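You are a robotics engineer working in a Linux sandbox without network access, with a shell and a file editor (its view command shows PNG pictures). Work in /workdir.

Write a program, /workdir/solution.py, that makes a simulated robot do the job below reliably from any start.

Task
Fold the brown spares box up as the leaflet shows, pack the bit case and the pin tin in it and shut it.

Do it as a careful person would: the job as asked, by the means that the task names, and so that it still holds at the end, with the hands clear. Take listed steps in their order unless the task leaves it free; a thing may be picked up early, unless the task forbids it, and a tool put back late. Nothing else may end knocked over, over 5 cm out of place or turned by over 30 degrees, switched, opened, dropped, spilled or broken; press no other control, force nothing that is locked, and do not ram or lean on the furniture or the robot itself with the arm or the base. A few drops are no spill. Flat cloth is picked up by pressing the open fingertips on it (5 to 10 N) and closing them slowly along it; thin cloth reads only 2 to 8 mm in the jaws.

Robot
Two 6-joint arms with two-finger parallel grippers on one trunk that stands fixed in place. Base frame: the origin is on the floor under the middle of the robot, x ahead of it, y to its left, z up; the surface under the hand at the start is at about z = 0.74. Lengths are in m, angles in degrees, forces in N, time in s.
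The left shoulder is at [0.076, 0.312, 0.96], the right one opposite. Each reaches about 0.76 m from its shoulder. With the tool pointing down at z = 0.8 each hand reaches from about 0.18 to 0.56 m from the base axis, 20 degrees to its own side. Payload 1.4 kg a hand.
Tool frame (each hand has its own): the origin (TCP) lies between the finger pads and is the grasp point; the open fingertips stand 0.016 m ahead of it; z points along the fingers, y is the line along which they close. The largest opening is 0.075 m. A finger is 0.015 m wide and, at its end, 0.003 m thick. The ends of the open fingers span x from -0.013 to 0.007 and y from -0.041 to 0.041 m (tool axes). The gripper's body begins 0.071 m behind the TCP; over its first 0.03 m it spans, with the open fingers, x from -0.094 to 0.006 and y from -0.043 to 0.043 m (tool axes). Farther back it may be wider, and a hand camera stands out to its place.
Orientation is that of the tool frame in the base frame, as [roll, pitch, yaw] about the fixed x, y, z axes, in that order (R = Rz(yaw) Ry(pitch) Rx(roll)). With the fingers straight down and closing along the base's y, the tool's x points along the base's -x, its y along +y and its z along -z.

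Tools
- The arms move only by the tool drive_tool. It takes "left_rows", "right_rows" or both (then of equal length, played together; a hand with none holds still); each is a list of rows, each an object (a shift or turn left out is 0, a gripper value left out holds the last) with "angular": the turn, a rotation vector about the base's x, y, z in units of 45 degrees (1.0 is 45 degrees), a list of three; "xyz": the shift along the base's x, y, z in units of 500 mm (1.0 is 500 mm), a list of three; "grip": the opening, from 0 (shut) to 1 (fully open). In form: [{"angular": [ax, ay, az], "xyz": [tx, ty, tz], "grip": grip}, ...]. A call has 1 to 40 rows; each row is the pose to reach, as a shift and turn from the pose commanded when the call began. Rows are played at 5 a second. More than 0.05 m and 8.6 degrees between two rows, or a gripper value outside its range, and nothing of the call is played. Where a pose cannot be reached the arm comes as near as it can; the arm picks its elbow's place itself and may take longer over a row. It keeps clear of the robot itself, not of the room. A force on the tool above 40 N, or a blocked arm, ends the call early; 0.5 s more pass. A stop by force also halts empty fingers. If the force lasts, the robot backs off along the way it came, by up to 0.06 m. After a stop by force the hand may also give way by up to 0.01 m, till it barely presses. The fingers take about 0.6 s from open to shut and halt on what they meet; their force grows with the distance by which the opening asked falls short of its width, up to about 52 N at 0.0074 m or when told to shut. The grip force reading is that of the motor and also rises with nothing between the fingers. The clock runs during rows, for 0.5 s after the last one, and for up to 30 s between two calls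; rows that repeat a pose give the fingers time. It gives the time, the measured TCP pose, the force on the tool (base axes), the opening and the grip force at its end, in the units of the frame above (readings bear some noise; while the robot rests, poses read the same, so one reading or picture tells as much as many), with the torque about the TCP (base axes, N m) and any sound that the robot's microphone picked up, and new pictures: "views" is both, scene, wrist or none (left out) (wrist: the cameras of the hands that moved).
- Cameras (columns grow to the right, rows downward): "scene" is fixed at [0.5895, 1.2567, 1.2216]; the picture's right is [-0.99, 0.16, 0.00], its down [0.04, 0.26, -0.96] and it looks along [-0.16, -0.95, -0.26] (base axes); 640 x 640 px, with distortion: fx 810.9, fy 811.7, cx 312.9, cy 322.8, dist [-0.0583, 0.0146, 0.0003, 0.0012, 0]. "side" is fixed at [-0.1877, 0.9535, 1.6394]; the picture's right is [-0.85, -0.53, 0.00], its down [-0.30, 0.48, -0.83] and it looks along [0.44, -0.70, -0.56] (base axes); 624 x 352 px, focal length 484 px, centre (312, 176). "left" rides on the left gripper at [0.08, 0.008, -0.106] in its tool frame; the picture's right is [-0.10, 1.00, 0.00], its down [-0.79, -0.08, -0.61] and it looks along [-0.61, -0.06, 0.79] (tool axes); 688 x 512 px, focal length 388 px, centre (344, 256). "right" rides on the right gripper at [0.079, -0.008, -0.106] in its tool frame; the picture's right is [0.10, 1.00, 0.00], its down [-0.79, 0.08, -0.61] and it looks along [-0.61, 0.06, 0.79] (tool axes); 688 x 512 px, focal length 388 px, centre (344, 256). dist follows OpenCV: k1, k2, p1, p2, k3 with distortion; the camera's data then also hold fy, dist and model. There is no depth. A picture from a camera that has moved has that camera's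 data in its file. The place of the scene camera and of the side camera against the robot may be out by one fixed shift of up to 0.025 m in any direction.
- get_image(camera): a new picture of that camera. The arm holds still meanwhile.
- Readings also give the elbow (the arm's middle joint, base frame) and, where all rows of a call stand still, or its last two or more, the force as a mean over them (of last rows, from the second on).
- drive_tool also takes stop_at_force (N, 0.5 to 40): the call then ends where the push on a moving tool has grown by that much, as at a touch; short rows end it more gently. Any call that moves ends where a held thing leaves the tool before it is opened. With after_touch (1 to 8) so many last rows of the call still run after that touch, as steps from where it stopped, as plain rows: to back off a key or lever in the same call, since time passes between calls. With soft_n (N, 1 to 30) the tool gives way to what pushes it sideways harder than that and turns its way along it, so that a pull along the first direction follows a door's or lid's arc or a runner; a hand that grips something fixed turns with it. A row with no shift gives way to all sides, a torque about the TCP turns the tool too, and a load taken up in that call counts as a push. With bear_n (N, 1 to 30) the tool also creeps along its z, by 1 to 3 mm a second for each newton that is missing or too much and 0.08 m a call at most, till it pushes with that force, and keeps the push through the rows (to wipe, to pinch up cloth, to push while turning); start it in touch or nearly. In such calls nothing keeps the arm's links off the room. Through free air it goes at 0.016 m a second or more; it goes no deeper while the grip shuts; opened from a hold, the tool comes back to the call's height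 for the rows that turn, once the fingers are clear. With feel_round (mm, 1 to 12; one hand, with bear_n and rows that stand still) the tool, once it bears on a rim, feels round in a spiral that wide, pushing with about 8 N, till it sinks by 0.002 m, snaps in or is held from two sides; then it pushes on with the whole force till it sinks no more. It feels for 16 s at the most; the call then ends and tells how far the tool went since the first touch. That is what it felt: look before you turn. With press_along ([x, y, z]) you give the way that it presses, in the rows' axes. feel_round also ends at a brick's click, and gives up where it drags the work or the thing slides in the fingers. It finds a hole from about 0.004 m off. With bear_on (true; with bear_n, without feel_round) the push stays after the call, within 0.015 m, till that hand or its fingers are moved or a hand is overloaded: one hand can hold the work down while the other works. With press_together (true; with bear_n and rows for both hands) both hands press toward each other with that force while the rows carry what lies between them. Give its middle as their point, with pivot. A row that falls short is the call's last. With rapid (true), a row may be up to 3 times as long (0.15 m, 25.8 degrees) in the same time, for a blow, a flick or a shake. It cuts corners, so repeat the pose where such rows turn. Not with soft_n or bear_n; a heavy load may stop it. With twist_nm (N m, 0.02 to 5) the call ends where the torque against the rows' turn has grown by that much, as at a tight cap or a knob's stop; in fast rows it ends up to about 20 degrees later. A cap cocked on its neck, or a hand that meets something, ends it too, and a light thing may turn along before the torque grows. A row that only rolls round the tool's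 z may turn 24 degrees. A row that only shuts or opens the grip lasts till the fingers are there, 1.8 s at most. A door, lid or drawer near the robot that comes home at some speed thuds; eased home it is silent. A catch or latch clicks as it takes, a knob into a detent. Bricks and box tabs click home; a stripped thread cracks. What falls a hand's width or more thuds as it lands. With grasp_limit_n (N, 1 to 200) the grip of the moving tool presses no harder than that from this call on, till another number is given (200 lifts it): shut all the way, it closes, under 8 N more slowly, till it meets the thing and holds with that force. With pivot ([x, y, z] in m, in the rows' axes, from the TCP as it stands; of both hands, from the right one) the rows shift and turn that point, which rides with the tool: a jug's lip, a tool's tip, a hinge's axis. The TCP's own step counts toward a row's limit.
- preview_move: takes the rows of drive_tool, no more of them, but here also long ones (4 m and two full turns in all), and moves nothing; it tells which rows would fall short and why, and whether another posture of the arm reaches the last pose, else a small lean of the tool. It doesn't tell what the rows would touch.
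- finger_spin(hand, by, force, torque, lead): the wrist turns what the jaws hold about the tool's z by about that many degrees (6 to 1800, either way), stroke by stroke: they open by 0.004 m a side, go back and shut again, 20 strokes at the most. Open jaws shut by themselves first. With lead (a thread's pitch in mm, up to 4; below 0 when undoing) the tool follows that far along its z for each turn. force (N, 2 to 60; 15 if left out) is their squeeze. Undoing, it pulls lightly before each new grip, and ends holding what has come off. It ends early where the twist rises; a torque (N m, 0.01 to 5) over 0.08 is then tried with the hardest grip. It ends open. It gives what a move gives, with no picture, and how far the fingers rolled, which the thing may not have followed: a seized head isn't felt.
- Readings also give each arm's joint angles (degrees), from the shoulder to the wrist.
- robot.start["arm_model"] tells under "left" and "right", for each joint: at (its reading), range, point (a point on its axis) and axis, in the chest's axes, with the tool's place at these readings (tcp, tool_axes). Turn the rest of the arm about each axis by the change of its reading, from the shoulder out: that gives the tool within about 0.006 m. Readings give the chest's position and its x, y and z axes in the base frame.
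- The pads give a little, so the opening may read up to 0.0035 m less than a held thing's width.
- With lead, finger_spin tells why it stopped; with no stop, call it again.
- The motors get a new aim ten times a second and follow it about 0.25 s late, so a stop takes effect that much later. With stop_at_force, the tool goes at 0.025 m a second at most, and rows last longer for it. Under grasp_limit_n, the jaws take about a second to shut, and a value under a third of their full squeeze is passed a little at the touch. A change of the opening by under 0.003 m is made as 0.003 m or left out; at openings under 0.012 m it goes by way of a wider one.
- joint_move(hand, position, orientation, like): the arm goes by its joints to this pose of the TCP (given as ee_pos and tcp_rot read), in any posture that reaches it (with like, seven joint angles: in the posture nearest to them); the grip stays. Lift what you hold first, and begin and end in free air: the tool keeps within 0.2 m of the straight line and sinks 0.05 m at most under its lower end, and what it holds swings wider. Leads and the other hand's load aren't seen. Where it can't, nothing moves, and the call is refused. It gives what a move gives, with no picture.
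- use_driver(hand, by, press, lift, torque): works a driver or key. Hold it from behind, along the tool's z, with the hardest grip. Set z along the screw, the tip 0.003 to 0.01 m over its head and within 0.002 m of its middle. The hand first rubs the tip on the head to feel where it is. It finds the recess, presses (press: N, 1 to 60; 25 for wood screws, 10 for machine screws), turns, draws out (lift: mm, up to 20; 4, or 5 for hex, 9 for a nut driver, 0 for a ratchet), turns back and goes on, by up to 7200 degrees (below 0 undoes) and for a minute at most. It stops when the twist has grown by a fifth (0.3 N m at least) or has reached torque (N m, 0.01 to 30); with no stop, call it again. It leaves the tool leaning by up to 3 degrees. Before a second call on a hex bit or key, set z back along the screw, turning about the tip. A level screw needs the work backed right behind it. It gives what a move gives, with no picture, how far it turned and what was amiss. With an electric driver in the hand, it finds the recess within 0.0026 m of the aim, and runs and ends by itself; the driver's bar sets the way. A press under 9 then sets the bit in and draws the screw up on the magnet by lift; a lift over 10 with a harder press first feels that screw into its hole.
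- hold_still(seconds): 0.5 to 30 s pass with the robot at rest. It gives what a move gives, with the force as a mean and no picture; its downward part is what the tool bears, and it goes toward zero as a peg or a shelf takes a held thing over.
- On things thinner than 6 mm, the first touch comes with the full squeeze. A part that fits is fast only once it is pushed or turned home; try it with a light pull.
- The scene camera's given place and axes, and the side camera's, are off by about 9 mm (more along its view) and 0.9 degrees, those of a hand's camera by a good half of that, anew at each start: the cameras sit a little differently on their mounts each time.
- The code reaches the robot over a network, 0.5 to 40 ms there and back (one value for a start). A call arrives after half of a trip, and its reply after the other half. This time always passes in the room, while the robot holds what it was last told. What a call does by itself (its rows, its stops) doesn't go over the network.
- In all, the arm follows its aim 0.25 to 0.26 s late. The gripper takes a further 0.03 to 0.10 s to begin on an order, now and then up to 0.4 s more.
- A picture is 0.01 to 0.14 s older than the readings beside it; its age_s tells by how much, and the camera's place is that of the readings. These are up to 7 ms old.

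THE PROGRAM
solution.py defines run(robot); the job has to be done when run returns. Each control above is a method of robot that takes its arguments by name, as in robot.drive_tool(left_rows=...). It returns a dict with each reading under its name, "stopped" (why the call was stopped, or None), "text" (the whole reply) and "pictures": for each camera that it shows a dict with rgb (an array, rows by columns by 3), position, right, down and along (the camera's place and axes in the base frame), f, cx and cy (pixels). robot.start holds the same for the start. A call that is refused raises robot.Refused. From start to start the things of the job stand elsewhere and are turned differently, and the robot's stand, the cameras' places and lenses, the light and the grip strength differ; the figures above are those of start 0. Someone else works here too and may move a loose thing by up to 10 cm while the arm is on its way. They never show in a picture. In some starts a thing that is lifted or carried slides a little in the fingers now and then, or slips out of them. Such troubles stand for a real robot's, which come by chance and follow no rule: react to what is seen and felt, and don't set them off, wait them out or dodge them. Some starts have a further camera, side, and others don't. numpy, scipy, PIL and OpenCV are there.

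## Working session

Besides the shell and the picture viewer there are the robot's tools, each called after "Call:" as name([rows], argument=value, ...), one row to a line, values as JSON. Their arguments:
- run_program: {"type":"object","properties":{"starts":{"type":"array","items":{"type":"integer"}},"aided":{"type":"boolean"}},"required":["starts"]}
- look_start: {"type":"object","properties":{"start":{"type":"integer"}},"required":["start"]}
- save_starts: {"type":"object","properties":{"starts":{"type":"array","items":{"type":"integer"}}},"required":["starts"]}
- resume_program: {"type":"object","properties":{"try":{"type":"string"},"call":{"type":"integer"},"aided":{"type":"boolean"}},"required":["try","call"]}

Start 0 reads:
t: 0.0
left_ee_pos: [0.3281, 0.5283, 0.9528]
left_tcp_rot: [179.0, -0.1, 180.0]
left_force: [0.4, -0.4, 0.3]
left_moment: [0.02, -0.03, 0.0]
left_grip_width: 0.075
left_gripper_force: 0.1
left_joint angles: [-35.8, 25.1, 0.0, 80.0, 74.4, 90.9, -35.8]
left_elbow: [0.167, 0.3771, 1.1989]
right_ee_pos: [0.3292, -0.5262, 0.9511]
right_tcp_rot: [-179.4, 0.3, 179.9]
right_force: [-0.8, -0.2, -0.2]
right_moment: [0.01, -0.01, 0.0]
right_grip_width: 0.075
right_gripper_force: 0.0
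right_joint angles: [-35.7, 25.1, 0.0, 80.5, 73.9, 90.4, -35.6]
right_elbow: [0.1672, -0.3772, 1.1989]
chest position: [0.0002, -0.0, 0.96]
chest axes: [[1.0, 0.0, 0.0], [0.0, 1.0, 0.0], [0.0, 0.0, 1.0]]
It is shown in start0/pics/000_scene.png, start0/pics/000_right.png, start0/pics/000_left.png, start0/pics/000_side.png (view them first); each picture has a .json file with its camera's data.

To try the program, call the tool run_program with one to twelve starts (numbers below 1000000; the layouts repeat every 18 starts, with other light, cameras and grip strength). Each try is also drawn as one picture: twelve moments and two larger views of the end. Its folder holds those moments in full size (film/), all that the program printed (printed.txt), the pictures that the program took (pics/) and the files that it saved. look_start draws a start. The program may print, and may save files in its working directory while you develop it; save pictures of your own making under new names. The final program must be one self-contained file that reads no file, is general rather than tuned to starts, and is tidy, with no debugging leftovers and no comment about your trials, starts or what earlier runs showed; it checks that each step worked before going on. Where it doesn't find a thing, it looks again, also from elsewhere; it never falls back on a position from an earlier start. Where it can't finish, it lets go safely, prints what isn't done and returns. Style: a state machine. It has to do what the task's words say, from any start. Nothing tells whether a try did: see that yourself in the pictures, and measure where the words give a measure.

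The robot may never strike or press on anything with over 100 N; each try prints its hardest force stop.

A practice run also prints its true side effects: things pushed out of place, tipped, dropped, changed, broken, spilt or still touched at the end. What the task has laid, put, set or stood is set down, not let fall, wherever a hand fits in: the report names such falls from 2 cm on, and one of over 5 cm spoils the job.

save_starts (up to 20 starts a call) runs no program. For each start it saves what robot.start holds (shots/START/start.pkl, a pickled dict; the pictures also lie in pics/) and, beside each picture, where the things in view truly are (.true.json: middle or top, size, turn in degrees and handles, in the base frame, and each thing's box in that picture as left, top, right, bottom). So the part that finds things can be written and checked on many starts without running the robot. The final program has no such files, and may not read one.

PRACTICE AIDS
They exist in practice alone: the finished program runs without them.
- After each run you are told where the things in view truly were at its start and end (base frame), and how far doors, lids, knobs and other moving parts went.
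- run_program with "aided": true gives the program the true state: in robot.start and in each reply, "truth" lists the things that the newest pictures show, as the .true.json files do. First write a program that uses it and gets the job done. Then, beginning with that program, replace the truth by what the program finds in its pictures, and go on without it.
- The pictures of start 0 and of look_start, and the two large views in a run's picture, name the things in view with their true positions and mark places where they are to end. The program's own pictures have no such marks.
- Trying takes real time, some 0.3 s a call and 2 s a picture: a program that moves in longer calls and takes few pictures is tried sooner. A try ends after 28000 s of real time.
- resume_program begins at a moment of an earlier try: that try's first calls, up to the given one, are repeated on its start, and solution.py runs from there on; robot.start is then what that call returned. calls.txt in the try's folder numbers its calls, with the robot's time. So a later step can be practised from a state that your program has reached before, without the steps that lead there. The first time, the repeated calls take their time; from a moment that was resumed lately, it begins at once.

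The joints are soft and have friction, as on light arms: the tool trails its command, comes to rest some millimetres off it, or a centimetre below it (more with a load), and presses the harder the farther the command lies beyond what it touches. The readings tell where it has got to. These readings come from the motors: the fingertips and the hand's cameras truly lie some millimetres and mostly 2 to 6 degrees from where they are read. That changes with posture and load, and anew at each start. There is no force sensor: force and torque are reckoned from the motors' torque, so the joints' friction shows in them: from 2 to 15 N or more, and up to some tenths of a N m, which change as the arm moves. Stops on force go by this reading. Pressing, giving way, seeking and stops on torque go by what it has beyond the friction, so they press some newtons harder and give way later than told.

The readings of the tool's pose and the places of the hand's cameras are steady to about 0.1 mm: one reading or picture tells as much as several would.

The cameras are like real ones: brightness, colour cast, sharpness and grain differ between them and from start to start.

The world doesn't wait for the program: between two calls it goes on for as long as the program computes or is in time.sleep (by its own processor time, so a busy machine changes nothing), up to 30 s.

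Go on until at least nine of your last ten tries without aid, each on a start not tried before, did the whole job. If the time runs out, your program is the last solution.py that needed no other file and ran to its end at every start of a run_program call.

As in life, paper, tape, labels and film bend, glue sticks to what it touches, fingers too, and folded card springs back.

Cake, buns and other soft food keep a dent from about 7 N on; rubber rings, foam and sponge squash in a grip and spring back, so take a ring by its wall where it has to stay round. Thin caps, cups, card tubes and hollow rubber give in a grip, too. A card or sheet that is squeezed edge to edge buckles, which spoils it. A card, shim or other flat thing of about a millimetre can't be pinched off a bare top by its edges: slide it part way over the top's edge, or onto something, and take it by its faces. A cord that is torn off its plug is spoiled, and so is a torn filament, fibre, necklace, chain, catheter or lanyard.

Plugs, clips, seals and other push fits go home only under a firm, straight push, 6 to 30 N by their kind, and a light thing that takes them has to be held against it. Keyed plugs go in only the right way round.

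```bash
cd /workdir; ls -laR . | head -50; cat start0/pics/*.json; nproc; free -g; python3 -c "import cv2,scipy,numpy;print(cv2.__version__,scipy.__version__,numpy.__version__)"; pip list 2>/dev/null
```

```text
.:
total 16
drwxr-xr-x  4 agent agent 4096 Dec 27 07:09 .
drwxr-xr-x 22 root  root  4096 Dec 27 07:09 ..
drwxr-xr-x  2 agent agent 4096 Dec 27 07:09 pics
drwxr-xr-x  3 agent agent 4096 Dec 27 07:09 start0

./pics:
total 8
drwxr-xr-x 2 agent agent 4096 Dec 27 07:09 .
drwxr-xr-x 4 agent agent 4096 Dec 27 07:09 ..

./start0:
total 12
drwxr-xr-x 3 agent agent 4096 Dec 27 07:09 .
drwxr-xr-x 4 agent agent 4096 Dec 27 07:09 ..
drwxr-xr-x 2 agent agent 4096 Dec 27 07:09 pics

./start0/pics:
total 1672
drwxr-xr-x 2 agent agent   4096 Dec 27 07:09 .
drwxr-xr-x 3 agent agent   4096 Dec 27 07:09 ..
-rw-r--r-- 1 agent agent    196 Jan  1  1970 000_left.json
-rw-r--r-- 1 agent agent 393326 Jan  1  1970 000_left.png
-rw-r--r-- 1 agent agent    199 Jan  1  1970 000_right.json
-rw-r--r-- 1 agent agent 474598 Jan  1  1970 000_right.png
-rw-r--r-- 1 agent agent    275 Jan  1  1970 000_scene.json
-rw-r--r-- 1 agent agent 530451 Jan  1  1970 000_scene.png
-rw-r--r-- 1 agent agent    198 Jan  1  1970 000_side.json
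-rw-r--r-- 1 agent agent 281111 Jan  1  1970 000_side.png
{"position": [0.248, 0.5347, 1.0591], "right": [0.0979, 0.9951, 0.0172], "down": [0.7882, -0.088, 0.6092], "along": [0.6076, -0.046, -0.7929], "f": 387.7, "cx": 344.0, "cy": 256.0, "age_s": 0.077}{"position": [0.248, -0.5322, 1.0564], "right": [-0.0955, 0.9954, -0.0124], "down": [0.7848, 0.0829, 0.6141], "along": [0.6123, 0.0489, -0.7891], "f": 387.7, "cx": 344.0, "cy": 256.0, "age_s": 0.081}{"position": [0.5895, 1.2567, 1.2216], "right": [-0.9864, 0.1646, 0.0], "down": [0.0432, 0.2588, -0.965], "along": [-0.1588, -0.9518, -0.2624], "f": 810.9, "cx": 312.9, "cy": 322.8, "fy": 811.7, "dist": [-0.0583, 0.0146, 0.0003, 0.0012, 0], "model": "radial", "age_s": 0.067}{"position": [-0.1877, 0.9535, 1.6394], "right": [-0.8493, -0.5279, 0.0], "down": [-0.2977, 0.479, -0.8258], "along": [0.4359, -0.7014, -0.564], "f": 483.6, "cx": 312.0, "cy": 176.0, "age_s": 0.075}2
               total        used        free      shared  buff/cache   available
Mem:               3           0           3           0           0           3
Swap:              0           0           0
4.12.0 1.16.1 2.3.5
```

View /workdir/start0/pics/000_scene.png

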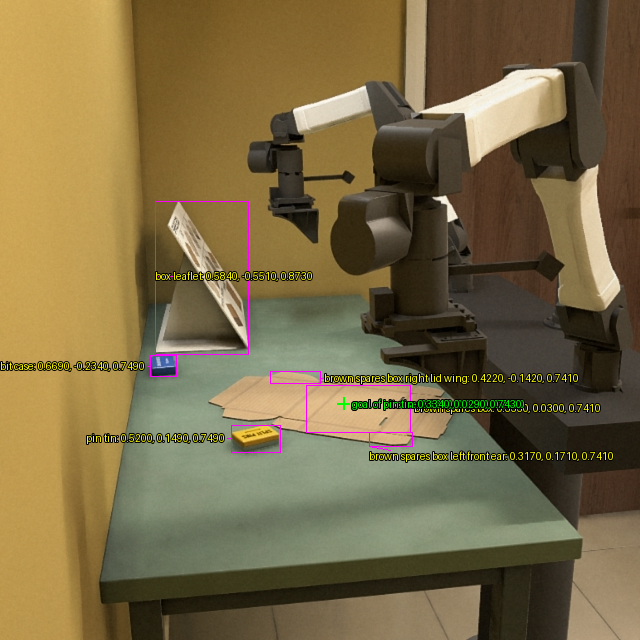

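View /workdir/start0/pics/000_right.png

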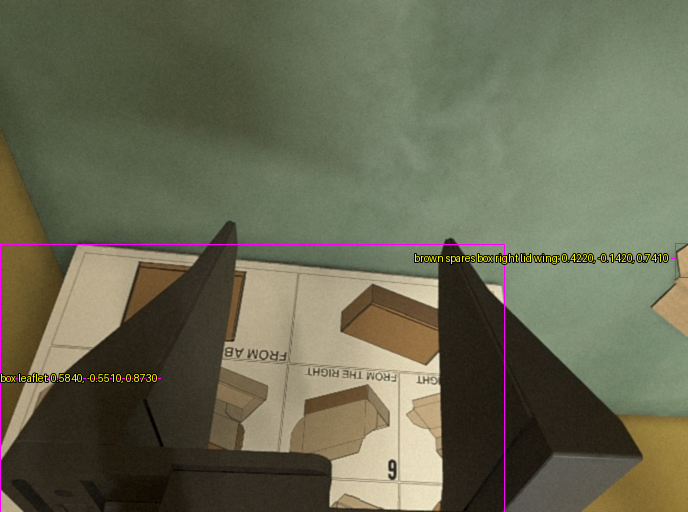

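View /workdir/start0/pics/000_left.png

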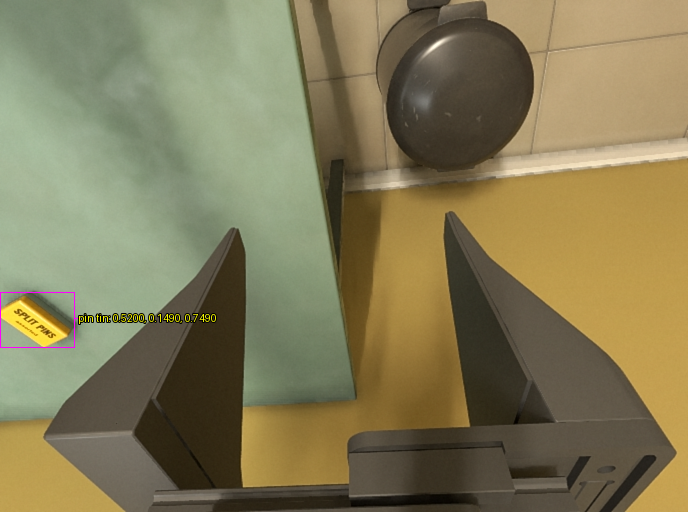

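View /workdir/start0/pics/000_side.png

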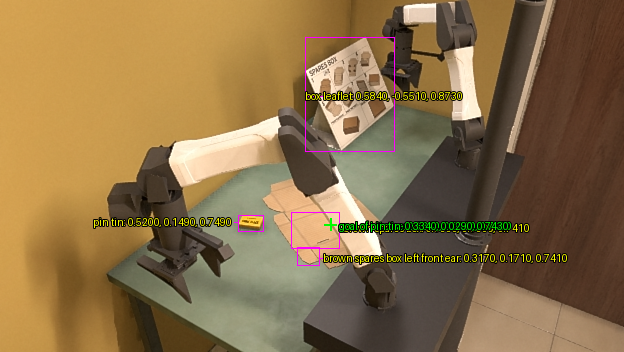

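Call:
save_starts(starts=[0,1,2,3,4,5,6,7,8,9,10,11,12,13,14,15,16,17])

```text
shots/0: start.pkl, pics/000_scene.true.json, pics/000_right.true.json, pics/000_left.true.json, pics/000_side.true.json
shots/1: start.pkl, pics/000_scene.true.json, pics/000_right.true.json, pics/000_left.true.json, pics/000_side.true.json
shots/2: start.pkl, pics/000_scene.true.json, pics/000_right.true.json, pics/000_left.true.json, pics/000_side.true.json
shots/3: start.pkl, pics/000_scene.true.json, pics/000_right.true.json, pics/000_left.true.json, pics/000_side.true.json
shots/4: start.pkl, pics/000_scene.true.json, pics/000_right.true.json, pics/000_left.true.json, pics/000_side.true.json
shots/5: start.pkl, pics/000_scene.true.json, pics/000_right.true.json, pics/000_left.true.json, pics/000_side.true.json
shots/6: start.pkl, pics/000_scene.true.json, pics/000_right.true.json, pics/000_left.true.json, pics/000_side.true.json
shots/7: start.pkl, pics/000_scene.true.json, pics/000_right.true.json, pics/000_left.true.json, pics/000_side.true.json
shots/8: start.pkl, pics/000_scene.true.json, pics/000_right.true.json, pics/000_left.true.json, pics/000_side.true.json
shots/9: start.pkl, pics/000_scene.true.json, pics/000_right.true.json, pics/000_left.true.json, pics/000_side.true.json
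shots/10: start.pkl, pics/000_scene.true.json, pics/000_right.true.json, pics/000_left.true.json, pics/000_side.true.json
shots/11: start.pkl, pics/000_scene.true.json, pics/000_right.true.json, pics/000_left.true.json, pics/000_side.true.json
shots/12: start.pkl, pics/000_scene.true.json, pics/000_right.true.json, pics/000_left.true.json, pics/000_side.true.json
shots/13: start.pkl, pics/000_scene.true.json, pics/000_right.true.json, pics/000_left.true.json, pics/000_side.true.json
shots/14: start.pkl, pics/000_scene.true.json, pics/000_right.true.json, pics/000_left.true.json, pics/000_side.true.json
shots/15: start.pkl, pics/000_scene.true.json, pics/000_right.true.json, pics/000_left.true.json, pics/000_side.true.json
shots/16: start.pkl, pics/000_scene.true.json, pics/000_right.true.json, pics/000_left.true.json, pics/000_side.true.json
shots/17: start.pkl, pics/000_scene.true.json, pics/000_right.true.json, pics/000_left.true.json, pics/000_side.true.json
```

```bash
cd /workdir; ls -R shots | head -40; cat shots/0/pics/*scene.true.json
```

```text
shots:
0
1
10
11
12
13
14
15
16
17
2
3
4
5
6
7
8
9

shots/0:
pics
start.pkl

shots/0/pics:
000_left.json
000_left.png
000_left.true.json
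000_right.json
000_right.png
000_right.true.json
000_scene.json
000_scene.png
000_scene.true.json
000_side.json
000_side.png
000_side.true.json

shots/1:
pics
{"time_s": 0.0, "things": [{"name": "brown spares box", "centre": [0.333, 0.03, 0.741], "size": [0.183, 0.123, 0.003], "yaw": -121.0, "tilt": 0, "foot_top_z": [0.74, 0.743], "box": [306, 385, 410, 432]}, {"name": "bit case", "centre": [0.669, -0.234, 0.749], "size": [0.074, 0.046, 0.018], "yaw": -85.0, "tilt": 0, "foot_top_z": [0.74, 0.758], "box": [150, 355, 176, 376]}, {"name": "brown spares box inside", "top": [0.334, 0.029, 0.743], "size": [0.156, 0.086], "yaw": -121.0}, {"name": "pin tin", "centre": [0.52, 0.149, 0.749], "size": [0.062, 0.042, 0.018], "yaw": 22.0, "tilt": 0, "foot_top_z": [0.74, 0.758], "box": [231, 425, 280, 452]}, {"name": "box leaflet", "centre": [0.584, -0.551, 0.873], "size": [0.42, 0.193, 0.265], "yaw": -92.0, "tilt": 0, "foot_top_z": [0.74, 1.005], "box": [155, 201, 248, 354]}, {"name": "brown spares box left front ear", "centre": [0.317, 0.171, 0.741], "handles": [[0.295, 0.174, 0.741]], "moves": "turns", "axis": [0.51, 0.86, 0.0], "pivot": [0.341, 0.158, 0.741], "now": -0.0, "shut_open": [90.0, 0.0], "box": [369, 432, 412, 446]}, {"name": "brown spares box right lid wing", "centre": [0.422, -0.142, 0.741], "handles": [[0.424, -0.156, 0.741]], "moves": "turns", "axis": [-0.86, 0.51, 0.0], "pivot": [0.428, -0.127, 0.741], "now": 0.0, "shut_open": [90.0, 0.0], "box": [270, 371, 320, 383]}]}
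```

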